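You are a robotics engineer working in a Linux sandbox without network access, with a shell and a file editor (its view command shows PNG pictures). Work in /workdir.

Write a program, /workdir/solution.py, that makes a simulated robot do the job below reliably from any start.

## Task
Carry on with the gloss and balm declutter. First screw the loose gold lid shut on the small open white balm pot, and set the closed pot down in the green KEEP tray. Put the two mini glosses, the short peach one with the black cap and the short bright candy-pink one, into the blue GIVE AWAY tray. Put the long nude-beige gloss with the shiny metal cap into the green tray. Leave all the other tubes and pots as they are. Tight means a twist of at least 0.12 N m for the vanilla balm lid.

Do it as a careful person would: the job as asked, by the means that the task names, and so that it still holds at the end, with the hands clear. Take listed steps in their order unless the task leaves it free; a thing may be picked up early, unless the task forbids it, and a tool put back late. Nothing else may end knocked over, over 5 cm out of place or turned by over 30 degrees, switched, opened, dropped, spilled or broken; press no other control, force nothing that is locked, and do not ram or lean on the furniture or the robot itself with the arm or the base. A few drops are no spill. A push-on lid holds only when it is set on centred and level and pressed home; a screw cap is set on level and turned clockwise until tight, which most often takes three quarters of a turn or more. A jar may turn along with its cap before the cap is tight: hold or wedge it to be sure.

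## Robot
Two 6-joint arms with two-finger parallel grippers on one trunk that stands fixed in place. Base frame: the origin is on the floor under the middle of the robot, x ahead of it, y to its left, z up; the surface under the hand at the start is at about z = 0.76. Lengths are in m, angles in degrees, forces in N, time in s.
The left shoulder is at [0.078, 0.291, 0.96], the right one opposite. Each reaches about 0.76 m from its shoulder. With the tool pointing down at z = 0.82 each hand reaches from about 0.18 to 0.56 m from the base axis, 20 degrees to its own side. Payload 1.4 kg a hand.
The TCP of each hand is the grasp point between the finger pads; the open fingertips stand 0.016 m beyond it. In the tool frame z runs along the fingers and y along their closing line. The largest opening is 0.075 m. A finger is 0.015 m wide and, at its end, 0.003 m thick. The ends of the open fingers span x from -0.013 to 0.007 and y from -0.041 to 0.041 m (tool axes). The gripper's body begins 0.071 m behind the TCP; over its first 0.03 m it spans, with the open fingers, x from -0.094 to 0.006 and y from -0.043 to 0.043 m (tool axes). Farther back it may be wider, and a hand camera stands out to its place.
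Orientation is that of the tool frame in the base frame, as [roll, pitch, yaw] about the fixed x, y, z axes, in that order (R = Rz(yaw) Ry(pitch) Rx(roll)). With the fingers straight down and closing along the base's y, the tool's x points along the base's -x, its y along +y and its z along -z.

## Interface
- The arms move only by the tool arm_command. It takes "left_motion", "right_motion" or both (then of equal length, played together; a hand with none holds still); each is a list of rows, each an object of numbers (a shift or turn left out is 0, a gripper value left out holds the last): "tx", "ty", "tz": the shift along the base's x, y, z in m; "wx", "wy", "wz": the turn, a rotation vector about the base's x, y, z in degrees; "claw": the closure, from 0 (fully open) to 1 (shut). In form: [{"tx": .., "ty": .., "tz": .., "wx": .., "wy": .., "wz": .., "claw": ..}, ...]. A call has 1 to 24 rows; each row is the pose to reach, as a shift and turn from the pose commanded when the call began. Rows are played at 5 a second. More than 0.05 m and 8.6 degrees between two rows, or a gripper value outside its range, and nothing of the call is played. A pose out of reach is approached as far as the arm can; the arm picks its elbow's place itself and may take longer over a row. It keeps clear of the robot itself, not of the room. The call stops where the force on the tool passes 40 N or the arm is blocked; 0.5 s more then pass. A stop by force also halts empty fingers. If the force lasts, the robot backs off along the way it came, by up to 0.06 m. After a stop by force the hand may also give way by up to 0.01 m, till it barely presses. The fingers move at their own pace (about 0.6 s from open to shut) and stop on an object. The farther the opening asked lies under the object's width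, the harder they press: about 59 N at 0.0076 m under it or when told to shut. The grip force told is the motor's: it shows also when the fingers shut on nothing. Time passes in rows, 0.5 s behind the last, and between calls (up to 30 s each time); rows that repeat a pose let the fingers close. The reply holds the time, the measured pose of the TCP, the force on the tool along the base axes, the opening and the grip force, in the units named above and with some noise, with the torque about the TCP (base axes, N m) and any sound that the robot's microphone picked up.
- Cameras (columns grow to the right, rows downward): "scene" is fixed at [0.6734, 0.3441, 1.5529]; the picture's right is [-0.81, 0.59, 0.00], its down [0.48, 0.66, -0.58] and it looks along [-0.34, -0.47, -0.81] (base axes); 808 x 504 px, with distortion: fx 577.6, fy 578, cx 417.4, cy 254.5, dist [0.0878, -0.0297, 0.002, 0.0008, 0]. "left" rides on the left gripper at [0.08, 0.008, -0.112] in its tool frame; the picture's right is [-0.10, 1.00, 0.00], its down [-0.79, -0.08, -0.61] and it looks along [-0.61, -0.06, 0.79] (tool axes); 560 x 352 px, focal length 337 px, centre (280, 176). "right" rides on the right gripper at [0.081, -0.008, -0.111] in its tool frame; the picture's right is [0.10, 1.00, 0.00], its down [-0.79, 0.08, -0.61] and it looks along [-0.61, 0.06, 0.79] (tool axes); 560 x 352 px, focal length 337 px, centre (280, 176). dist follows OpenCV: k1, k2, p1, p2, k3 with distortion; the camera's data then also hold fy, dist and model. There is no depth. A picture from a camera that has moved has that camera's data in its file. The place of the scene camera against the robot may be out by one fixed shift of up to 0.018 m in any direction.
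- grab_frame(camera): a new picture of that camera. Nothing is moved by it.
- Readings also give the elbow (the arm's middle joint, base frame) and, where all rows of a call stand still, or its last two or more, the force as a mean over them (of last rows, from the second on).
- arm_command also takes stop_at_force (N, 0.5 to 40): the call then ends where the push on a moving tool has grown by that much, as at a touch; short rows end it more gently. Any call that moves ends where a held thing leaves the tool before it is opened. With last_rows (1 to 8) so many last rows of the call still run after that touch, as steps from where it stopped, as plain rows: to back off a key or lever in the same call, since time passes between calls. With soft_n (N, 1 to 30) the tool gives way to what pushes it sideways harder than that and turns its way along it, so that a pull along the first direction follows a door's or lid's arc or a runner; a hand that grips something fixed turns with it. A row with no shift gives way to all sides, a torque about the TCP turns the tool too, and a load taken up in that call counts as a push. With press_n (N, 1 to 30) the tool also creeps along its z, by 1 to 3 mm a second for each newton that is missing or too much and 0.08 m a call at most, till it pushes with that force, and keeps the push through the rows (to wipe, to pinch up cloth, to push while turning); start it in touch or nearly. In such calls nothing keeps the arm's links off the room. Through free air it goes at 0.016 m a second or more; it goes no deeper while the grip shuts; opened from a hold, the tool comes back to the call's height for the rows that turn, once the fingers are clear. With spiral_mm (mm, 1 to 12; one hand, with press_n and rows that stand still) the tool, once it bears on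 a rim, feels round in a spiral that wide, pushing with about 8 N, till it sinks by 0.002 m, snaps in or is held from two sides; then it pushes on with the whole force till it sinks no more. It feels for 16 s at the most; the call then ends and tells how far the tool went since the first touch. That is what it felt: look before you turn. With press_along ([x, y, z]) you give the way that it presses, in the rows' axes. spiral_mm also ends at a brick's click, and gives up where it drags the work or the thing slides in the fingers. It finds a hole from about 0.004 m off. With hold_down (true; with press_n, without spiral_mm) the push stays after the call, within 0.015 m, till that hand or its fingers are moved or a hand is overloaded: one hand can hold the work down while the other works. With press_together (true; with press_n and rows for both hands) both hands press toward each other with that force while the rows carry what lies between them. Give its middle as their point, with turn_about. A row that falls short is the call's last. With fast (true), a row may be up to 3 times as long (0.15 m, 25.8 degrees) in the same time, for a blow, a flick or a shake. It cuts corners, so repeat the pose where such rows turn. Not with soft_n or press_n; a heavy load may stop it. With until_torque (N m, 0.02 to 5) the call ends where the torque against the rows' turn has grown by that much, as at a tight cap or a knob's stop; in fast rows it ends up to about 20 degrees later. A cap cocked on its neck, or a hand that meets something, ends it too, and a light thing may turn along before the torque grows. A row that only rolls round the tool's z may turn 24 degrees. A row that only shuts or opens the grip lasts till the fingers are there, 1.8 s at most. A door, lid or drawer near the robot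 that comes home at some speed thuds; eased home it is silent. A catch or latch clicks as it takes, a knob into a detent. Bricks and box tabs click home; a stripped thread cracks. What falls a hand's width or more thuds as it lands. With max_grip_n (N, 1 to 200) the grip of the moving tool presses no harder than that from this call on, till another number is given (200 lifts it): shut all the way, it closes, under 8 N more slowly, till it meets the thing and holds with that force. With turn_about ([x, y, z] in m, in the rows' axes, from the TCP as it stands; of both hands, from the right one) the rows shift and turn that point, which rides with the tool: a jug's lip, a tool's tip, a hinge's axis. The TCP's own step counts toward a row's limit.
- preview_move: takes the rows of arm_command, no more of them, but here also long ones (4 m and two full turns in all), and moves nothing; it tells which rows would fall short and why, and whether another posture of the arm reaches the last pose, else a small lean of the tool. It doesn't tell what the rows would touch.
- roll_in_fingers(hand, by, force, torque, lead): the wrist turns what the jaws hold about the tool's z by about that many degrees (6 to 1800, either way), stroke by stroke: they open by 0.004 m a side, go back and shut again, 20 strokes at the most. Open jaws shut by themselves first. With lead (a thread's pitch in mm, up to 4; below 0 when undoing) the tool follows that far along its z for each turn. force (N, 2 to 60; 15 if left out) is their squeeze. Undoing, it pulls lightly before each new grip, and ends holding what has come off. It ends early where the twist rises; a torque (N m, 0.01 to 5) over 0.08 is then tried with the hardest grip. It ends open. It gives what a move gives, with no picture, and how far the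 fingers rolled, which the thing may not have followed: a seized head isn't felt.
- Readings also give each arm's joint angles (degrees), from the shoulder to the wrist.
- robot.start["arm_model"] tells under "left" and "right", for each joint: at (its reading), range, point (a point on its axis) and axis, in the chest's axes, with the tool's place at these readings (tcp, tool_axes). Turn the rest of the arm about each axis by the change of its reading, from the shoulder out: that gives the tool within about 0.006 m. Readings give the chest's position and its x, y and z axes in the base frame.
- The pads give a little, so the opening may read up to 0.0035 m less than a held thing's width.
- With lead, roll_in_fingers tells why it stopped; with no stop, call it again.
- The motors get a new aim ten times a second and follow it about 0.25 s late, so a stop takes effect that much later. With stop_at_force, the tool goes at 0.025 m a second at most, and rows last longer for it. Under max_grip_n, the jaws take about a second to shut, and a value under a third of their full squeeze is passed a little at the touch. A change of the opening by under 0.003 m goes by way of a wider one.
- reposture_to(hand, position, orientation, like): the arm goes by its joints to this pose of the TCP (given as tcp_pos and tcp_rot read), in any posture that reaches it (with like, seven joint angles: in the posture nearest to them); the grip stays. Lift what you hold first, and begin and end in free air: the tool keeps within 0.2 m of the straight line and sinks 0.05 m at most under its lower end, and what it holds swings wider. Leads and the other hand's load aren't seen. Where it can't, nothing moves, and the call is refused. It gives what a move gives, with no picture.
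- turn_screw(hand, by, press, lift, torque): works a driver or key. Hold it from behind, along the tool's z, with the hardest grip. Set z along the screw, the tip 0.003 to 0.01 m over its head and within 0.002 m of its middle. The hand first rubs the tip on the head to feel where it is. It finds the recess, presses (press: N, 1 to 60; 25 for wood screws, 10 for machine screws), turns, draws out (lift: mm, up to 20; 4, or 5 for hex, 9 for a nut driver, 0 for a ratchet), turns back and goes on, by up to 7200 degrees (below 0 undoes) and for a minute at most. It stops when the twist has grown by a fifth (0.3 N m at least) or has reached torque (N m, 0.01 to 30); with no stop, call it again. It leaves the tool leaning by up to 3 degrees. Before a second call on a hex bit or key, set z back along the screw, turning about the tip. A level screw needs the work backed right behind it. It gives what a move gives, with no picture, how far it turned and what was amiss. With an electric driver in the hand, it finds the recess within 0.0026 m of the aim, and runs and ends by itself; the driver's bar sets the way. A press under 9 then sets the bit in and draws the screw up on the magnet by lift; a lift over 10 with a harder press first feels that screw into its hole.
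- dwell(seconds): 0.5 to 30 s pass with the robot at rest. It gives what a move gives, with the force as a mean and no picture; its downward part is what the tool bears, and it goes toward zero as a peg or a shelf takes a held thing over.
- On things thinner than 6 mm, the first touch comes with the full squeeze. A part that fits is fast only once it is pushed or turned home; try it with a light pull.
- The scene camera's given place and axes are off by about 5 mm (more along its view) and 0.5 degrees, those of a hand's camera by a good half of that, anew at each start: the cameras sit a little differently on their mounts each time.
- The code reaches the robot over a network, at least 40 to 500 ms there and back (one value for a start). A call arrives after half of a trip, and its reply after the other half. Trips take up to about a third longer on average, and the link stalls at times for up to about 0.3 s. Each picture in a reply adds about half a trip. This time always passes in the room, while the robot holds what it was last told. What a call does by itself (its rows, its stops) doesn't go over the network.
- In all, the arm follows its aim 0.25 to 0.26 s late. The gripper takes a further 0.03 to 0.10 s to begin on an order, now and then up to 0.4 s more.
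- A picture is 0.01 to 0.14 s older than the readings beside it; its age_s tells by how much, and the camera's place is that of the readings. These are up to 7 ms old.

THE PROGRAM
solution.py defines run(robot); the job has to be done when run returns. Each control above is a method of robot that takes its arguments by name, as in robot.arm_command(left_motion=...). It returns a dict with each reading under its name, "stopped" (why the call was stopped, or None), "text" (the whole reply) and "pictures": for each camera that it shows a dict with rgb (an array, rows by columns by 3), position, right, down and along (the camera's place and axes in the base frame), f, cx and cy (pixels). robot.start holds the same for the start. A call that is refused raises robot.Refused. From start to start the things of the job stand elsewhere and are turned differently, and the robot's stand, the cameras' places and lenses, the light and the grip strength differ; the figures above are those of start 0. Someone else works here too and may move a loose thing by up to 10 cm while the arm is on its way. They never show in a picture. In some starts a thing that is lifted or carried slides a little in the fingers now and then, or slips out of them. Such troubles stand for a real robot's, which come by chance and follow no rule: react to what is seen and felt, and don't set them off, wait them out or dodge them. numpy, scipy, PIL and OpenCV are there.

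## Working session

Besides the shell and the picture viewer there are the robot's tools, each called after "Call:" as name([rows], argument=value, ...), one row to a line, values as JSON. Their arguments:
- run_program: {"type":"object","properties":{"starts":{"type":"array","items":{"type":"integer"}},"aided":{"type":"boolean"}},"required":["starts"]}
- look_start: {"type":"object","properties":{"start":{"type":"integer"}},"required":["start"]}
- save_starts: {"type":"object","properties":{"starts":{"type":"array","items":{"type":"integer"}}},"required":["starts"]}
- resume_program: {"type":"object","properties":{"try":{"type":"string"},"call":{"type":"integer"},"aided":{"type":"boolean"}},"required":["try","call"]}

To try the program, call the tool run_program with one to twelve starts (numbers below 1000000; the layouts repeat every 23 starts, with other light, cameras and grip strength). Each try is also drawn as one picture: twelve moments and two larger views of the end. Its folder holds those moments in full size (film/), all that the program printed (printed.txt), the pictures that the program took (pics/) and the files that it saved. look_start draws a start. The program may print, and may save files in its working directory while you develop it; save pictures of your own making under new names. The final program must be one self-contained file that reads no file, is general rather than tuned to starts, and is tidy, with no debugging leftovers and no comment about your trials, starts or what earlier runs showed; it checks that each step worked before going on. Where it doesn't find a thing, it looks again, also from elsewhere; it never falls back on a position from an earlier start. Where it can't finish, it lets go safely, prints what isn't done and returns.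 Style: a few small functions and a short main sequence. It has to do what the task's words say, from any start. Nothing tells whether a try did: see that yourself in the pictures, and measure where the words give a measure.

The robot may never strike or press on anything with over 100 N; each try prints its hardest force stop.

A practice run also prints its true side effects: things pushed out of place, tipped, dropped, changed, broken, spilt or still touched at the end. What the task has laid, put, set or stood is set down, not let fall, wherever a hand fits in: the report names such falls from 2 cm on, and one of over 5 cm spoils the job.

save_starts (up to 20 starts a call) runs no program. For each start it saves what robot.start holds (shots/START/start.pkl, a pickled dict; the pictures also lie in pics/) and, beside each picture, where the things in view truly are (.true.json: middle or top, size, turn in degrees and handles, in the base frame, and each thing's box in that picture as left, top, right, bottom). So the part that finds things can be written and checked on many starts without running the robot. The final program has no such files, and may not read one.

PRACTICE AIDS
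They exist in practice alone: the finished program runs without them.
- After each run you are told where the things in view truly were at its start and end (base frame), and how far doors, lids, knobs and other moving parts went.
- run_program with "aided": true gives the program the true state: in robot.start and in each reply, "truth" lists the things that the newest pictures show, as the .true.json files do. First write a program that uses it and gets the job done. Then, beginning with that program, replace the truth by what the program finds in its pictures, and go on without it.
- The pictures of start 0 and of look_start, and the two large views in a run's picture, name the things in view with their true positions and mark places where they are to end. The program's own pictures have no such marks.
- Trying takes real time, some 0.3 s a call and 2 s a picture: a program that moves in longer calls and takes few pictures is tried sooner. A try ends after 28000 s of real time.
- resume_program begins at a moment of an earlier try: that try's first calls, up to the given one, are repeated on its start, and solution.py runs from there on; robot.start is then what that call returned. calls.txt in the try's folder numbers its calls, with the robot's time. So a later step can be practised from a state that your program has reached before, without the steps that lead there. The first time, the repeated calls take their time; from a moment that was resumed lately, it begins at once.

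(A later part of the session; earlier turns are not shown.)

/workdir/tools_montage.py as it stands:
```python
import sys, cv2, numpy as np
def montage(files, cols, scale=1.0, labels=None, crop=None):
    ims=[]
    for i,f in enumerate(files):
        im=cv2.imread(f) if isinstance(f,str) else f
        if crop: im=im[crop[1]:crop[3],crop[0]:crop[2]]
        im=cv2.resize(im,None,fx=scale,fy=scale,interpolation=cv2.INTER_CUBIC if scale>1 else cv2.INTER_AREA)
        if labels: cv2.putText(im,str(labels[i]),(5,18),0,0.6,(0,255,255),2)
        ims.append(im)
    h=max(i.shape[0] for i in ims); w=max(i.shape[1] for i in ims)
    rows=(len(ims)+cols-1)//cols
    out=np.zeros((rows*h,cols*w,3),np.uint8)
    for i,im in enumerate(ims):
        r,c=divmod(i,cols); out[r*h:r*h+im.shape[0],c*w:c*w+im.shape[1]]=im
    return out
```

Call:
run_program(starts=[286,300,301,302,303,304,305,306,307,308,309,310])

```text
start 286: the program ran to its end; ended at 771 s after 411 calls; force stops 0; side effects: none; picture: runs/055_start286/film.png
truly, at the start (base frame, m): vanilla balm pot middle [0.426, 0.042, 0.768], turned -75.0 degrees; keep tray top [0.338, -0.254, 0.764], turned 117.0 degrees; peach mini lip gloss middle [0.54, 0.163, 0.767], turned -39.0 degrees; give away tray middle [0.423, 0.234, 0.774], turned 79.0 degrees; pink mini lip gloss middle [0.551, 0.153, 0.766], turned -39.0 degrees; nude lip gloss middle [0.479, -0.165, 0.767], turned -174.0 degrees; keep tray middle [0.338, -0.254, 0.774], turned 117.0 degrees; vanilla balm lid middle [0.47, -0.04, 0.764], turned -90.0 degrees; nude lip gloss wand middle [0.481, -0.184, 0.767], turned -174.0 degrees; clear lip gloss middle [0.554, -0.152, 0.767], turned 176.0 degrees; clear lip gloss wand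 middle [0.553, -0.171, 0.767], turned 176.0 degrees; coral lip gloss wand middle [0.569, -0.164, 0.767], turned -4.0 degrees; coral lip gloss middle [0.567, -0.182, 0.767], turned -4.0 degrees; slim cherry lipstick middle [0.57, -0.046, 0.766], turned -22.0 degrees; peach mini lip gloss wand middle [0.55, 0.175, 0.767], turned -39.0 degrees; dusty rose lip gloss middle [0.569, 0.153, 0.767], turned -40.0 degrees
truly, at the end (base frame, m): vanilla balm pot middle [0.364, -0.282, 0.772], turned -21.0 degrees; keep tray top [0.338, -0.254, 0.764], turned 117.0 degrees; peach mini lip gloss middle [0.404, 0.235, 0.771], turned -11.0 degrees; give away tray middle [0.423, 0.234, 0.774], turned 79.0 degrees; pink mini lip gloss middle [0.413, 0.214, 0.77], turned 169.0 degrees; nude lip gloss middle [0.326, -0.275, 0.771], turned 27.0 degrees; keep tray middle [0.338, -0.254, 0.774], turned 117.0 degrees; vanilla balm lid middle [0.364, -0.282, 0.779], turned 139.0 degrees; nude lip gloss wand middle [0.317, -0.258, 0.771], turned 27.0 degrees; peach mini lip gloss wand middle [0.407, 0.251, 0.771], turned -11.0 degrees; pink mini lip gloss wand middle [0.416, 0.226, 0.77], turned 169.0 degrees; glass of water middle [0.45, -0.55, 0.806], turned -90.0 degrees; swatch tile middle [0.53, 0.455, 0.763], turned -87.0 degrees; makeup brush middle [0.51, -0.44, 0.776], turned -10.0 degrees; clear lip gloss wand middle [0.553, -0.171, 0.767], turned 176.0 degrees; coral lip gloss middle [0.567, -0.182, 0.767], turned -4.0 degrees

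start 300: the program ran to its end; ended at 762 s after 364 calls; force stops 0; side effects: none; picture: runs/055_start300/film.png
truly, at the start (base frame, m): vanilla balm pot middle [0.512, 0.024, 0.768], turned 26.0 degrees; keep tray top [0.367, -0.081, 0.764], turned 145.0 degrees; peach mini lip gloss middle [0.59, 0.113, 0.767], turned -39.0 degrees; give away tray middle [0.368, 0.193, 0.774], turned 72.0 degrees; pink mini lip gloss middle [0.601, 0.103, 0.766], turned -39.0 degrees; nude lip gloss middle [0.529, -0.215, 0.767], turned -174.0 degrees; keep tray middle [0.367, -0.081, 0.774], turned 145.0 degrees; vanilla balm lid middle [0.52, -0.09, 0.764], turned -90.0 degrees; nude lip gloss wand middle [0.531, -0.234, 0.767], turned -174.0 degrees; clear lip gloss middle [0.604, -0.202, 0.767], turned 176.0 degrees; slim cherry lipstick middle [0.62, -0.096, 0.766], turned -22.0 degrees; peach mini lip gloss wand middle [0.6, 0.125, 0.767], turned -39.0 degrees; clear lip gloss wand middle [0.603, -0.221, 0.767], turned 176.0 degrees; coral lip gloss wand middle [0.619, -0.214, 0.767], turned -4.0 degrees; pink mini lip gloss wand middle [0.609, 0.113, 0.766], turned -39.0 degrees; coral lip gloss middle [0.617, -0.232, 0.767], turned -4.0 degrees
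truly, at the end (base frame, m): vanilla balm pot middle [0.404, -0.088, 0.772], turned 122.0 degrees; keep tray top [0.367, -0.081, 0.764], turned 145.0 degrees; peach mini lip gloss middle [0.345, 0.198, 0.771], turned -19.0 degrees; give away tray middle [0.368, 0.193, 0.774], turned 72.0 degrees; pink mini lip gloss middle [0.373, 0.169, 0.77], turned -18.0 degrees; nude lip gloss middle [0.336, -0.084, 0.771], turned -125.0 degrees; keep tray middle [0.367, -0.081, 0.774], turned 145.0 degrees; peach mini lip gloss wand middle [0.35, 0.214, 0.771], turned -19.0 degrees; pink mini lip gloss wand middle [0.377, 0.181, 0.77], turned -18.0 degrees; glass of water middle [0.5, -0.6, 0.806], turned -90.0 degrees; nude lip gloss wand middle [0.351, -0.095, 0.771], turned -125.0 degrees; swatch tile middle [0.58, 0.405, 0.763], turned -87.0 degrees; vanilla balm lid middle [0.404, -0.088, 0.779], turned 18.0 degrees; makeup brush middle [0.56, -0.49, 0.776], turned -10.0 degrees; clear lip gloss wand middle [0.603, -0.221, 0.767], turned 176.0 degrees

start 301: the program ran to its end; ended at 729 s after 392 calls; force stops 0; side effects: none; picture: runs/055_start301/film.png
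truly, at the start (base frame, m): vanilla balm pot middle [0.521, -0.005, 0.768], turned 75.0 degrees; keep tray top [0.422, -0.151, 0.764], turned 133.0 degrees; peach mini lip gloss middle [0.64, 0.113, 0.767], turned -39.0 degrees; give away tray middle [0.364, 0.206, 0.774], turned 159.0 degrees; pink mini lip gloss middle [0.651, 0.103, 0.766], turned -39.0 degrees; nude lip gloss middle [0.579, -0.215, 0.767], turned -174.0 degrees; keep tray middle [0.422, -0.151, 0.774], turned 133.0 degrees; vanilla balm lid middle [0.57, -0.09, 0.764], turned -90.0 degrees; nude lip gloss wand middle [0.581, -0.234, 0.767], turned -174.0 degrees; clear lip gloss middle [0.654, -0.202, 0.767], turned 176.0 degrees; clear lip gloss wand middle [0.653, -0.221, 0.767], turned 176.0 degrees; coral lip gloss wand middle [0.669, -0.214, 0.767], turned -4.0 degrees; coral lip gloss middle [0.667, -0.232, 0.767], turned -4.0 degrees; slim cherry lipstick middle [0.67, -0.096, 0.766], turned -22.0 degrees; peach mini lip gloss wand middle [0.65, 0.125, 0.767], turned -39.0 degrees
truly, at the end (base frame, m): vanilla balm pot middle [0.458, -0.166, 0.772], turned 166.0 degrees; keep tray top [0.422, -0.151, 0.764], turned 133.0 degrees; peach mini lip gloss middle [0.356, 0.186, 0.771], turned 67.0 degrees; give away tray middle [0.364, 0.206, 0.774], turned 159.0 degrees; pink mini lip gloss middle [0.392, 0.219, 0.77], turned 70.0 degrees; nude lip gloss middle [0.417, -0.181, 0.771], turned 43.0 degrees; keep tray middle [0.422, -0.151, 0.774], turned 133.0 degrees; pink mini lip gloss wand middle [0.38, 0.223, 0.77], turned 70.0 degrees; peach mini lip gloss wand middle [0.342, 0.193, 0.771], turned 67.0 degrees; nude lip gloss wand middle [0.405, -0.167, 0.771], turned 43.0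 degrees; vanilla balm lid middle [0.458, -0.166, 0.779], turned 4.0 degrees; glass of water middle [0.55, -0.6, 0.806], turned -90.0 degrees; swatch tile middle [0.63, 0.405, 0.763], turned -87.0 degrees; makeup brush middle [0.61, -0.49, 0.776], turned -10.0 degrees

start 302: the program ran to its end; ended at 803 s after 384 calls; force stops 0; side effects: none; picture: runs/055_start302/film.png
truly, at the start (base frame, m): vanilla balm pot middle [0.459, -0.032, 0.768], turned 163.0 degrees; keep tray top [0.277, -0.16, 0.764], turned -73.0 degrees; peach mini lip gloss middle [0.59, 0.113, 0.767], turned -39.0 degrees; give away tray middle [0.341, 0.133, 0.774], turned -39.0 degrees; pink mini lip gloss middle [0.601, 0.103, 0.766], turned -39.0 degrees; nude lip gloss middle [0.529, -0.215, 0.767], turned -174.0 degrees; keep tray middle [0.277, -0.16, 0.774], turned -73.0 degrees; vanilla balm lid middle [0.52, -0.09, 0.764], turned -90.0 degrees; nude lip gloss wand middle [0.531, -0.234, 0.767], turned -174.0 degrees; clear lip gloss middle [0.604, -0.202, 0.767], turned 176.0 degrees; clear lip gloss wand middle [0.603, -0.221, 0.767], turned 176.0 degrees; peach mini lip gloss wand middle [0.6, 0.125, 0.767], turned -39.0 degrees; coral lip gloss wand middle [0.619, -0.214, 0.767], turned -4.0 degrees; dusty rose lip gloss middle [0.619, 0.103, 0.767], turned -40.0 degrees; slim cherry lipstick middle [0.62, -0.096, 0.766], turned -22.0 degrees; coral lip gloss middle [0.617, -0.232, 0.767], turned -4.0 degrees
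truly, at the end (base frame, m): vanilla balm pot middle [0.302, -0.19, 0.772], turned -140.0 degrees; keep tray top [0.277, -0.16, 0.764], turned -73.0 degrees; peach mini lip gloss middle [0.342, 0.184, 0.771], turned 51.0 degrees; give away tray middle [0.312, 0.188, 0.774], turned -38.0 degrees; pink mini lip gloss middle [0.299, 0.175, 0.77], turned 54.0 degrees; nude lip gloss middle [0.253, -0.153, 0.771], turned -163.0 degrees; keep tray middle [0.277, -0.16, 0.774], turned -73.0 degrees; nude lip gloss wand middle [0.259, -0.171, 0.771], turned -163.0 degrees; vanilla balm lid middle [0.302, -0.19, 0.779], turned -117.0 degrees; peach mini lip gloss wand middle [0.33, 0.194, 0.771], turned 51.0 degrees; pink mini lip gloss wand middle [0.289, 0.182, 0.77], turned 54.0 degrees; glass of water middle [0.5, -0.6, 0.806], turned -90.0 degrees; swatch tile middle [0.58, 0.405, 0.763], turned -87.0 degrees; makeup brush middle [0.56, -0.49, 0.776], turned -10.0 degrees; clear lip gloss wand middle [0.603, -0.221, 0.767], turned 176.0 degrees; coral lip gloss middle [0.617, -0.232, 0.767], turned -4.0 degrees

start 303: the program ran to its end; ended at 778 s after 408 calls; force stops 0; side effects: none; picture: runs/055_start303/film.png
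truly, at the start (base frame, m): vanilla balm pot middle [0.462, 0.095, 0.768], turned 161.0 degrees; keep tray top [0.293, -0.134, 0.764], turned -153.0 degrees; peach mini lip gloss middle [0.59, 0.213, 0.767], turned -39.0 degrees; give away tray middle [0.33, 0.171, 0.774], turned -4.0 degrees; pink mini lip gloss middle [0.601, 0.203, 0.766], turned -39.0 degrees; nude lip gloss middle [0.529, -0.115, 0.767], turned -174.0 degrees; keep tray middle [0.293, -0.134, 0.774], turned -153.0 degrees; vanilla balm lid middle [0.52, 0.01, 0.764], turned -90.0 degrees; nude lip gloss wand middle [0.531, -0.134, 0.767], turned -174.0 degrees; peach mini lip gloss wand middle [0.6, 0.225, 0.767], turned -39.0 degrees; dusty rose lip gloss middle [0.619, 0.203, 0.767], turned -40.0 degrees; clear lip gloss middle [0.604, -0.102, 0.767], turned 176.0 degrees; pink mini lip gloss wand middle [0.609, 0.213, 0.766], turned -39.0 degrees; clear lip gloss wand middle [0.603, -0.121, 0.767], turned 176.0 degrees; plum lip gloss middle [0.627, 0.189, 0.767], turned -40.0 degrees; pearl lip oil middle [0.636, 0.158, 0.769], turned -40.0 degrees
truly, at the end (base frame, m): vanilla balm pot middle [0.317, -0.102, 0.772], turned 6.0 degrees; keep tray top [0.293, -0.134, 0.764], turned -153.0 degrees; peach mini lip gloss middle [0.302, 0.162, 0.771], turned -94.0 degrees; give away tray middle [0.33, 0.171, 0.774], turned -4.0 degrees; pink mini lip gloss middle [0.332, 0.194, 0.77], turned -92.0 degrees; nude lip gloss middle [0.278, -0.164, 0.771], turned -62.0 degrees; keep tray middle [0.293, -0.134, 0.774], turned -153.0 degrees; pink mini lip gloss wand middle [0.345, 0.194, 0.77], turned -92.0 degrees; glass of water middle [0.5, -0.5, 0.806], turned -90.0 degrees; nude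 lip gloss wand middle [0.295, -0.155, 0.771], turned -62.0 degrees; peach mini lip gloss wand middle [0.318, 0.161, 0.771], turned -94.0 degrees; vanilla balm lid middle [0.317, -0.102, 0.779], turned 115.0 degrees; makeup brush middle [0.56, -0.39, 0.776], turned -10.0 degrees; swatch tile middle [0.58, 0.505, 0.763], turned -87.0 degrees

start 304: the program ran to its end; ended at 719 s after 381 calls; force stops 0; side effects: none; picture: runs/055_start304/film.png
truly, at the start (base frame, m): vanilla balm pot middle [0.486, 0.009, 0.768], turned -150.0 degrees; keep tray top [0.382, -0.317, 0.764], turned -72.0 degrees; peach mini lip gloss middle [0.59, 0.113, 0.767], turned -39.0 degrees; give away tray middle [0.477, 0.153, 0.774], turned -109.0 degrees; pink mini lip gloss middle [0.601, 0.103, 0.766], turned -39.0 degrees; nude lip gloss middle [0.529, -0.215, 0.767], turned -174.0 degrees; keep tray middle [0.382, -0.317, 0.774], turned -72.0 degrees; vanilla balm lid middle [0.52, -0.09, 0.764], turned -90.0 degrees; nude lip gloss wand middle [0.531, -0.234, 0.767], turned -174.0 degrees; swatch tile middle [0.58, 0.405, 0.763], turned -87.0 degrees; clear lip gloss middle [0.604, -0.202, 0.767], turned 176.0 degrees; clear lip gloss wand middle [0.603, -0.221, 0.767], turned 176.0 degrees; coral lip gloss wand middle [0.619, -0.214, 0.767], turned -4.0 degrees; slim cherry lipstick middle [0.62, -0.096, 0.766], turned -22.0 degrees; coral lip gloss middle [0.617, -0.232, 0.767], turned -4.0 degrees; slim cherry lipstick cap middle [0.638, -0.051, 0.766], turned -22.0 degrees
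truly, at the end (base frame, m): vanilla balm pot middle [0.411, -0.344, 0.772], turned -95.0 degrees; keep tray top [0.382, -0.317, 0.764], turned -72.0 degrees; peach mini lip gloss middle [0.455, 0.158, 0.771], turned -20.0 degrees; give away tray middle [0.477, 0.153, 0.774], turned -109.0 degrees; pink mini lip gloss middle [0.486, 0.127, 0.77], turned -17.0 degrees; nude lip gloss middle [0.37, -0.337, 0.771], turned 18.0 degrees; keep tray middle [0.382, -0.317, 0.774], turned -72.0 degrees; nude lip gloss wand middle [0.364, -0.319, 0.771], turned 18.0 degrees; vanilla balm lid middle [0.411, -0.344, 0.779], turned -114.0 degrees; glass of water middle [0.5, -0.6, 0.806], turned -90.0 degrees; peach mini lip gloss wand middle [0.46, 0.173, 0.771], turned -20.0 degrees; swatch tile middle [0.58, 0.405, 0.763], turned -87.0 degrees; makeup brush middle [0.56, -0.49, 0.776], turned -10.0 degrees; pink mini lip gloss wand middle [0.49, 0.139, 0.77], turned -17.0 degrees; clear lip gloss wand middle [0.603, -0.221, 0.767], turned 176.0 degrees; coral lip gloss middle [0.617, -0.232, 0.767], turned -4.0 degrees

start 305: the program ran to its end; ended at 796 s after 385 calls; force stops 0; side effects: none; picture: runs/055_start305/film.png
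truly, at the start (base frame, m): vanilla balm pot middle [0.522, 0.19, 0.768], turned 137.0 degrees; keep tray top [0.386, -0.098, 0.764], turned -35.0 degrees; peach mini lip gloss middle [0.59, 0.213, 0.767], turned -39.0 degrees; give away tray middle [0.381, 0.347, 0.774], turned 1.0 degrees; pink mini lip gloss middle [0.601, 0.203, 0.766], turned -39.0 degrees; nude lip gloss middle [0.529, -0.115, 0.767], turned -174.0 degrees; keep tray middle [0.386, -0.098, 0.774], turned -35.0 degrees; peach mini lip gloss wand middle [0.6, 0.225, 0.767], turned -39.0 degrees; vanilla balm lid middle [0.52, 0.01, 0.764], turned -90.0 degrees; pink mini lip gloss wand middle [0.609, 0.213, 0.766], turned -39.0 degrees; dusty rose lip gloss middle [0.619, 0.203, 0.767], turned -40.0 degrees; plum lip gloss middle [0.627, 0.189, 0.767], turned -40.0 degrees; nude lip gloss wand middle [0.531, -0.134, 0.767], turned -174.0 degrees; dusty rose lip gloss wand middle [0.63, 0.216, 0.767], turned -40.0 degrees; pearl lip oil middle [0.636, 0.158, 0.769], turned -40.0 degrees; slim lilac lip gloss middle [0.641, 0.186, 0.765], turned -41.0 degrees
truly, at the end (base frame, m): vanilla balm pot middle [0.42, -0.101, 0.772], turned -175.0 degrees; keep tray top [0.386, -0.098, 0.764], turned -35.0 degrees; peach mini lip gloss middle [0.383, 0.33, 0.771], turned 89.0 degrees; give away tray middle [0.381, 0.347, 0.774], turned 1.0 degrees; pink mini lip gloss middle [0.4, 0.369, 0.77], turned 93.0 degrees; nude lip gloss middle [0.362, -0.107, 0.771], turned -125.0 degrees; keep tray middle [0.386, -0.098, 0.774], turned -35.0 degrees; peach mini lip gloss wand middle [0.367, 0.33, 0.771], turned 89.0 degrees; pink mini lip gloss wand middle [0.388, 0.369, 0.77], turned 93.0 degrees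; glass of water middle [0.5, -0.5, 0.806], turned -90.0 degrees; nude lip gloss wand middle [0.378, -0.117, 0.771], turned -125.0 degrees; vanilla balm lid middle [0.42, -0.101, 0.779], turned -23.0 degrees; makeup brush middle [0.56, -0.39, 0.776], turned -10.0 degrees; swatch tile middle [0.58, 0.505, 0.763], turned -87.0 degrees

start 306: the program ran to its end; ended at 703 s after 379 calls; force stops 0; side effects: none; picture: runs/055_start306/film.png
truly, at the start (base frame, m): vanilla balm pot middle [0.501, 0.144, 0.768], turned 24.0 degrees; keep tray top [0.406, -0.208, 0.764], turned 166.0 degrees; peach mini lip gloss middle [0.59, 0.163, 0.767], turned -39.0 degrees; give away tray middle [0.364, 0.279, 0.774], turned -100.0 degrees; pink mini lip gloss middle [0.601, 0.153, 0.766], turned -39.0 degrees; nude lip gloss middle [0.529, -0.165, 0.767], turned -174.0 degrees; keep tray middle [0.406, -0.208, 0.774], turned 166.0 degrees; vanilla balm lid middle [0.52, -0.04, 0.764], turned -90.0 degrees; nude lip gloss wand middle [0.531, -0.184, 0.767], turned -174.0 degrees; clear lip gloss middle [0.604, -0.152, 0.767], turned 176.0 degrees; clear lip gloss wand middle [0.603, -0.171, 0.767], turned 176.0 degrees; coral lip gloss wand middle [0.619, -0.164, 0.767], turned -4.0 degrees; coral lip gloss middle [0.617, -0.182, 0.767], turned -4.0 degrees; slim cherry lipstick middle [0.62, -0.046, 0.766], turned -22.0 degrees; swatch tile middle [0.58, 0.455, 0.763], turned -87.0 degrees; slim cherry lipstick cap middle [0.638, -0.001, 0.766], turned -22.0 degrees
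truly, at the end (base frame, m): vanilla balm pot middle [0.444, -0.203, 0.772], turned 96.0 degrees; keep tray top [0.406, -0.208, 0.764], turned 166.0 degrees; peach mini lip gloss middle [0.375, 0.252, 0.771], turned -11.0 degrees; give away tray middle [0.364, 0.279, 0.774], turned -100.0 degrees; pink mini lip gloss middle [0.343, 0.285, 0.77], turned -8.0 degrees; nude lip gloss middle [0.413, -0.232, 0.771], turned 76.0 degrees; keep tray middle [0.406, -0.208, 0.774], turned 166.0 degrees; pink mini lip gloss wand middle [0.345, 0.298, 0.77], turned -8.0 degrees; peach mini lip gloss wand middle [0.378, 0.268, 0.771], turned -11.0 degrees; nude lip gloss wand middle [0.394, -0.227, 0.771], turned 76.0 degrees; vanilla balm lid middle [0.444, -0.203, 0.779], turned 23.0 degrees; glass of water middle [0.5, -0.55, 0.806], turned -90.0 degrees; makeup brush middle [0.56, -0.44, 0.776], turned -10.0 degrees; swatch tile middle [0.58, 0.455, 0.763], turned -87.0 degrees

start 307: the program ran to its end; ended at 798 s after 405 calls; force stops 0; side effects: none; picture: runs/055_start307/film.png
truly, at the start (base frame, m): vanilla balm pot middle [0.475, 0.1, 0.768], turned 133.0 degrees; keep tray top [0.382, -0.086, 0.764], turned 108.0 degrees; peach mini lip gloss middle [0.59, 0.213, 0.767], turned -39.0 degrees; give away tray middle [0.297, 0.181, 0.774], turned 18.0 degrees; pink mini lip gloss middle [0.601, 0.203, 0.766], turned -39.0 degrees; nude lip gloss middle [0.529, -0.115, 0.767], turned -174.0 degrees; keep tray middle [0.382, -0.086, 0.774], turned 108.0 degrees; peach mini lip gloss wand middle [0.6, 0.225, 0.767], turned -39.0 degrees; vanilla balm lid middle [0.52, 0.01, 0.764], turned -90.0 degrees; pink mini lip gloss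 wand middle [0.609, 0.213, 0.766], turned -39.0 degrees; dusty rose lip gloss middle [0.619, 0.203, 0.767], turned -40.0 degrees; plum lip gloss middle [0.627, 0.189, 0.767], turned -40.0 degrees; pearl lip oil middle [0.636, 0.158, 0.769], turned -40.0 degrees; dusty rose lip gloss wand middle [0.63, 0.216, 0.767], turned -40.0 degrees; slim lilac lip gloss middle [0.641, 0.186, 0.765], turned -41.0 degrees; plum lip gloss wand middle [0.638, 0.201, 0.767], turned -40.0 degrees
truly, at the end (base frame, m): vanilla balm pot middle [0.35, -0.058, 0.772], turned -149.0 degrees; keep tray top [0.382, -0.086, 0.764], turned 108.0 degrees; peach mini lip gloss middle [0.275, 0.157, 0.771], turned -73.0 degrees; give away tray middle [0.297, 0.181, 0.774], turned 18.0 degrees; pink mini lip gloss middle [0.293, 0.194, 0.77], turned -72.0 degrees; nude lip gloss middle [0.403, -0.099, 0.771], turned 18.0 degrees; keep tray middle [0.382, -0.086, 0.774], turned 108.0 degrees; pink mini lip gloss wand middle [0.304, 0.198, 0.77], turned -72.0 degrees; peach mini lip gloss wand middle [0.29, 0.162, 0.771], turned -73.0 degrees; glass of water middle [0.5, -0.5, 0.806], turned -90.0 degrees; makeup brush middle [0.56, -0.39, 0.776], turned -10.0 degrees; swatch tile middle [0.58, 0.505, 0.763], turned -87.0 degrees; vanilla balm lid middle [0.35, -0.058, 0.779], turned 1.0 degrees; nude lip gloss wand middle [0.397, -0.081, 0.771], turned 18.0 degrees

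start 308: the program ran to its end; ended at 698 s after 376 calls; force stops 0; side effects: none; picture: runs/055_start308/film.png
truly, at the start (base frame, m): vanilla balm pot middle [0.459, -0.09, 0.768], turned -155.0 degrees; keep tray top [0.287, -0.12, 0.764], turned 89.0 degrees; peach mini lip gloss middle [0.59, 0.063, 0.767], turned -39.0 degrees; give away tray middle [0.323, 0.101, 0.774], turned -89.0 degrees; pink mini lip gloss middle [0.601, 0.053, 0.766], turned -39.0 degrees; nude lip gloss middle [0.529, -0.265, 0.767], turned -174.0 degrees; keep tray middle [0.287, -0.12, 0.774], turned 89.0 degrees; vanilla balm lid middle [0.52, -0.14, 0.764], turned -90.0 degrees; nude lip gloss wand middle [0.531, -0.284, 0.767], turned -174.0 degrees; clear lip gloss middle [0.604, -0.252, 0.767], turned 176.0 degrees; clear lip gloss wand middle [0.603, -0.271, 0.767], turned 176.0 degrees; peach mini lip gloss wand middle [0.6, 0.075, 0.767], turned -39.0 degrees; coral lip gloss wand middle [0.618, -0.264, 0.767], turned -4.0 degrees; pink mini lip gloss wand middle [0.609, 0.063, 0.766], turned -39.0 degrees; coral lip gloss middle [0.617, -0.282, 0.767], turned -4.0 degrees; dusty rose lip gloss middle [0.619, 0.053, 0.767], turned -40.0 degrees
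truly, at the end (base frame, m): vanilla balm pot middle [0.318, -0.22, 0.772], turned -115.0 degrees; keep tray top [0.305, -0.184, 0.764], turned 87.0 degrees; peach mini lip gloss middle [0.302, 0.098, 0.771], turned 1.0 degrees; give away tray middle [0.323, 0.101, 0.774], turned -89.0 degrees; pink mini lip gloss middle [0.342, 0.08, 0.77], turned 1.0 degrees; nude lip gloss middle [0.282, -0.207, 0.771], turned -3.0 degrees; keep tray middle [0.305, -0.184, 0.774], turned 87.0 degrees; vanilla balm lid middle [0.318, -0.22, 0.779], turned 49.0 degrees; nude lip gloss wand middle [0.283, -0.188, 0.771], turned -3.0 degrees; peach mini lip gloss wand middle [0.302, 0.114, 0.771], turned 1.0 degrees; pink mini lip gloss wand middle [0.342, 0.092, 0.77], turned 1.0 degrees; swatch tile middle [0.58, 0.355, 0.763], turned -87.0 degrees; glass of water middle [0.5, -0.65, 0.806], turned -90.0 degrees; makeup brush middle [0.56, -0.54, 0.776], turned -10.0 degrees; clear lip gloss wand middle [0.603, -0.271, 0.767], turned 176.0 degrees; coral lip gloss middle [0.617, -0.282, 0.767], turned -4.0 degrees

start 309: the program ran to its end; ended at 758 s after 391 calls; force stops 0; side effects: none; picture: runs/055_start309/film.png
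truly, at the start (base frame, m): vanilla balm pot middle [0.426, 0.042, 0.768], turned -75.0 degrees; keep tray top [0.338, -0.254, 0.764], turned 117.0 degrees; peach mini lip gloss middle [0.54, 0.163, 0.767], turned -39.0 degrees; give away tray middle [0.423, 0.234, 0.774], turned 79.0 degrees; pink mini lip gloss middle [0.551, 0.153, 0.766], turned -39.0 degrees; nude lip gloss middle [0.479, -0.165, 0.767], turned -174.0 degrees; keep tray middle [0.338, -0.254, 0.774], turned 117.0 degrees; nude lip gloss wand middle [0.481, -0.184, 0.767], turned -174.0 degrees; vanilla balm lid middle [0.47, -0.04, 0.764], turned -90.0 degrees; clear lip gloss wand middle [0.553, -0.171, 0.767], turned 176.0 degrees; clear lip gloss middle [0.554, -0.152, 0.767], turned 176.0 degrees; peach mini lip gloss wand middle [0.55, 0.175, 0.767], turned -39.0 degrees; dusty rose lip gloss middle [0.569, 0.153, 0.767], turned -40.0 degrees; pink mini lip gloss wand middle [0.559, 0.163, 0.766], turned -39.0 degrees; coral lip gloss middle [0.567, -0.182, 0.767], turned -4.0 degrees; plum lip gloss middle [0.577, 0.139, 0.767], turned -40.0 degrees
truly, at the end (base frame, m): vanilla balm pot middle [0.365, -0.281, 0.772], turned -21.0 degrees; keep tray top [0.338, -0.254, 0.764], turned 117.0 degrees; peach mini lip gloss middle [0.403, 0.237, 0.771], turned -11.0 degrees; give away tray middle [0.423, 0.234, 0.774], turned 79.0 degrees; pink mini lip gloss middle [0.437, 0.21, 0.77], turned -10.0 degrees; nude lip gloss middle [0.324, -0.277, 0.771], turned 27.0 degrees; keep tray middle [0.338, -0.254, 0.774], turned 117.0 degrees; vanilla balm lid middle [0.365, -0.281, 0.779], turned -41.0 degrees; nude lip gloss wand middle [0.315, -0.26, 0.771], turned 27.0 degrees; peach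 mini lip gloss wand middle [0.406, 0.252, 0.771], turned -11.0 degrees; glass of water middle [0.45, -0.55, 0.806], turned -90.0 degrees; pink mini lip gloss wand middle [0.439, 0.222, 0.77], turned -10.0 degrees; swatch tile middle [0.53, 0.455, 0.763], turned -87.0 degrees; makeup brush middle [0.51, -0.44, 0.776], turned -10.0 degrees; clear lip gloss wand middle [0.553, -0.171, 0.767], turned 176.0 degrees; coral lip gloss middle [0.567, -0.182, 0.767], turned -4.0 degrees

start 310: the program ran to its end; ended at 706 s after 386 calls; force stops 0; side effects: none; picture: runs/055_start310/film.png
truly, at the start (base frame, m): vanilla balm pot middle [0.51, 0.09, 0.768], turned -22.0 degrees; keep tray top [0.33, -0.218, 0.764], turned 172.0 degrees; peach mini lip gloss middle [0.59, 0.163, 0.767], turned -39.0 degrees; give away tray middle [0.327, 0.087, 0.774], turned 158.0 degrees; pink mini lip gloss middle [0.601, 0.154, 0.766], turned -39.0 degrees; nude lip gloss middle [0.529, -0.165, 0.767], turned -174.0 degrees; keep tray middle [0.33, -0.218, 0.774], turned 172.0 degrees; vanilla balm lid middle [0.52, -0.04, 0.764], turned -90.0 degrees; nude lip gloss wand middle [0.531, -0.184, 0.767], turned -174.0 degrees; swatch tile middle [0.58, 0.455, 0.763], turned -87.0 degrees; clear lip gloss middle [0.604, -0.152, 0.767], turned 176.0 degrees; clear lip gloss wand middle [0.603, -0.171, 0.767], turned 176.0 degrees
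truly, at the end (base frame, m): vanilla balm pot middle [0.369, -0.209, 0.772], turned 65.0 degrees; keep tray top [0.332, -0.219, 0.764], turned 171.0 degrees; peach mini lip gloss middle [0.293, 0.081, 0.771], turned -114.0 degrees; give away tray middle [0.327, 0.087, 0.774], turned 158.0 degrees; pink mini lip gloss middle [0.332, 0.104, 0.77], turned -111.0 degrees; nude lip gloss middle [0.346, -0.243, 0.771], turned 81.0 degrees; keep tray middle [0.332, -0.219, 0.774], turned 171.0 degrees; nude lip gloss wand middle [0.327, -0.24, 0.771], turned 81.0 degrees; vanilla balm lid middle [0.369, -0.209, 0.779], turned 24.0 degrees; glass of water middle [0.5, -0.55, 0.806], turned -90.0 degrees; pink mini lip gloss wand middle [0.343, 0.099, 0.77], turned -111.0 degrees; peach mini lip gloss wand middle [0.308, 0.074, 0.771], turned -114.0 degrees; makeup brush middle [0.56, -0.44, 0.776], turned -10.0 degrees; swatch tile middle [0.58, 0.455, 0.763], turned -87.0 degrees
```

```bash
cd /workdir; cat > exp/ends2.py <<'EOF'
import numpy as np
D={286:[(338,-254,117),(423,234,79),(364,-282),(404,235),(413,214),(326,-275)],300:[(367,-81,145),(368,193,72),(404,-88),(345,198),(373,169),(336,-84)],
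301:[(422,-151,133),(364,206,159),(458,-166),(356,186),(392,219),(417,-181)],302:[(277,-160,-73),(312,188,-38),(302,-190),(342,184),(299,175),(253,-153)],
303:[(293,-134,-153),(330,171,-4),(317,-102),(302,162),(332,194),(278,-164)],304:[(382,-317,-72),(477,153,-109),(411,-344),(455,158),(486,127),(370,-337)],
305:[(386,-98,-35),(381,347,1),(420,-101),(383,330),(400,369),(362,-107)],306:[(406,-208,166),(364,279,-100),(444,-203),(375,252),(343,285),(413,-232)],
307:[(382,-86,108),(297,181,18),(350,-58),(275,157),(293,194),(403,-99)],308:[(305,-184,87),(323,101,-89),(318,-220),(302,98),(342,80),(282,-207)],
309:[(338,-254,117),(423,234,79),(365,-281),(403,237),(437,210),(324,-277)],310:[(332,-219,171),(327,87,158),(369,-209),(293,81),(332,104),(346,-243)]}
for s,(k,g,*t) in D.items():
    o=[]
    for n,p,tr in zip(['pot','peach','pink','nude'],t,[k,g,g,k]):
        a=np.radians(tr[2]); q=np.array([[np.cos(a),np.sin(a)],[-np.sin(a),np.cos(a)]])@np.subtract(p,tr[:2]); o.append('%s %3d,%3d'%(n,*np.abs(q)))
    print(s,*o,sep=' | ')
print('tray floor half-size 80,52 mm')
EOF
python3 exp/ends2.py; cat runs/055_*/printed.txt; ls runs/055_start286/film; cat > exp/endpics.py <<'EOF'
import sys,glob,cv2
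sys.path.insert(0,'/workdir')
from tools_montage import montage
ims=[]
for d in sorted(glob.glob('/workdir/runs/%s_start*'%sys.argv[1])):
    im=cv2.imread(d+'/film.png')[400:600,960:1280]
    f=sorted(glob.glob(d+'/film/*.png'))
    f=[x for x in f if 'end' not in x.split('/')[-1]]
    im=cv2.imread(f[11]) if len(f)>11 else im
    im=cv2.resize(im,(808,504))[120:504,130:730].copy(); cv2.putText(im,d.split('start')[-1],(5,30),0,1,(0,255,255),2); ims.append(im)
cv2.imwrite('/workdir/tmp/m.png',montage(ims,4,0.75))
EOF
python3 exp/endpics.py 055
```

```text
286 | pot  36, 10 | peach   2, 18 | pink  21,  6 | nude  13, 20
300 | pot  34, 15 | peach   2, 23 | pink  21, 12 | nude  23, 20
301 | pot  35, 16 | peach   0, 21 | pink  21, 22 | nude  18, 24
302 | pot  35, 15 | peach  26, 15 | pink   2, 18 | nude  13, 20
303 | pot  35, 17 | peach  27, 10 | pink   0, 23 | nude  26, 19
304 | pot  34, 19 | peach   2, 22 | pink  21, 16 | nude  15, 17
305 | pot  29, 17 | peach   1, 17 | pink  19, 21 | nude  14, 21
306 | pot  35, 14 | peach  24, 15 | pink   2, 21 | nude  12, 21
307 | pot  36, 21 | peach  28, 16 | pink   0, 13 | nude  18, 15
308 | pot  35, 14 | peach   2, 21 | pink  21, 18 | nude  24, 21
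309 | pot  36, 11 | peach   0, 20 | pink  20, 18 | nude  14, 22
310 | pot  34, 15 | peach  29, 18 | pink   1, 17 | nude  17, 21
tray floor half-size 80,52 mm
00_0s.png
01_25s.png
02_67s.png
03_91s.png
04_130s.png
05_188s.png
06_236s.png
07_332s.png
08_413s.png
09_514s.png
10_712s.png
11_771s.png
```

View /workdir/tmp/m.png

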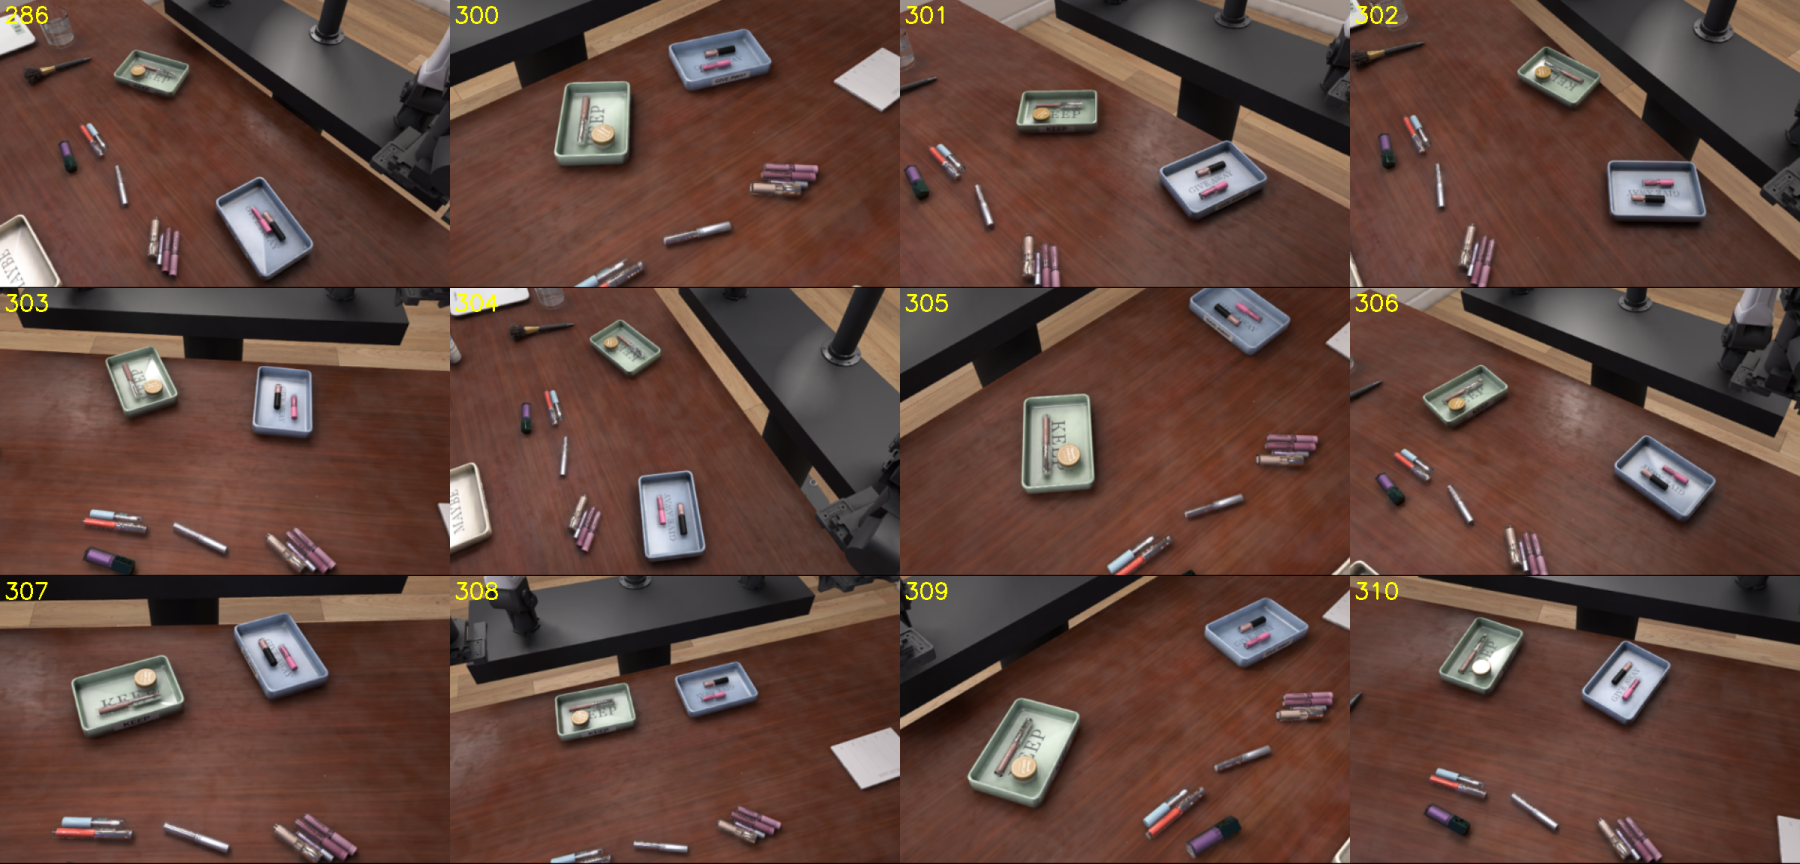

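```bash
cd /workdir; python3 - <<'EOF'
import sys,glob,cv2
sys.path.insert(0,'/workdir')
from tools_montage import montage
ims=[]
for s in (302,308):
    for f in sorted(glob.glob('/workdir/runs/055_start%d/film/*.png'%s)):
        im=cv2.resize(cv2.imread(f),(808,504)); cv2.putText(im,'%d %s'%(s,f.split('/')[-1][3:-4]),(5,40),0,1.3,(0,255,255),3); ims.append(im)
cv2.imwrite('/workdir/tmp/m.png',montage(ims,6,0.4))
EOF
```

```text
(no output)
```

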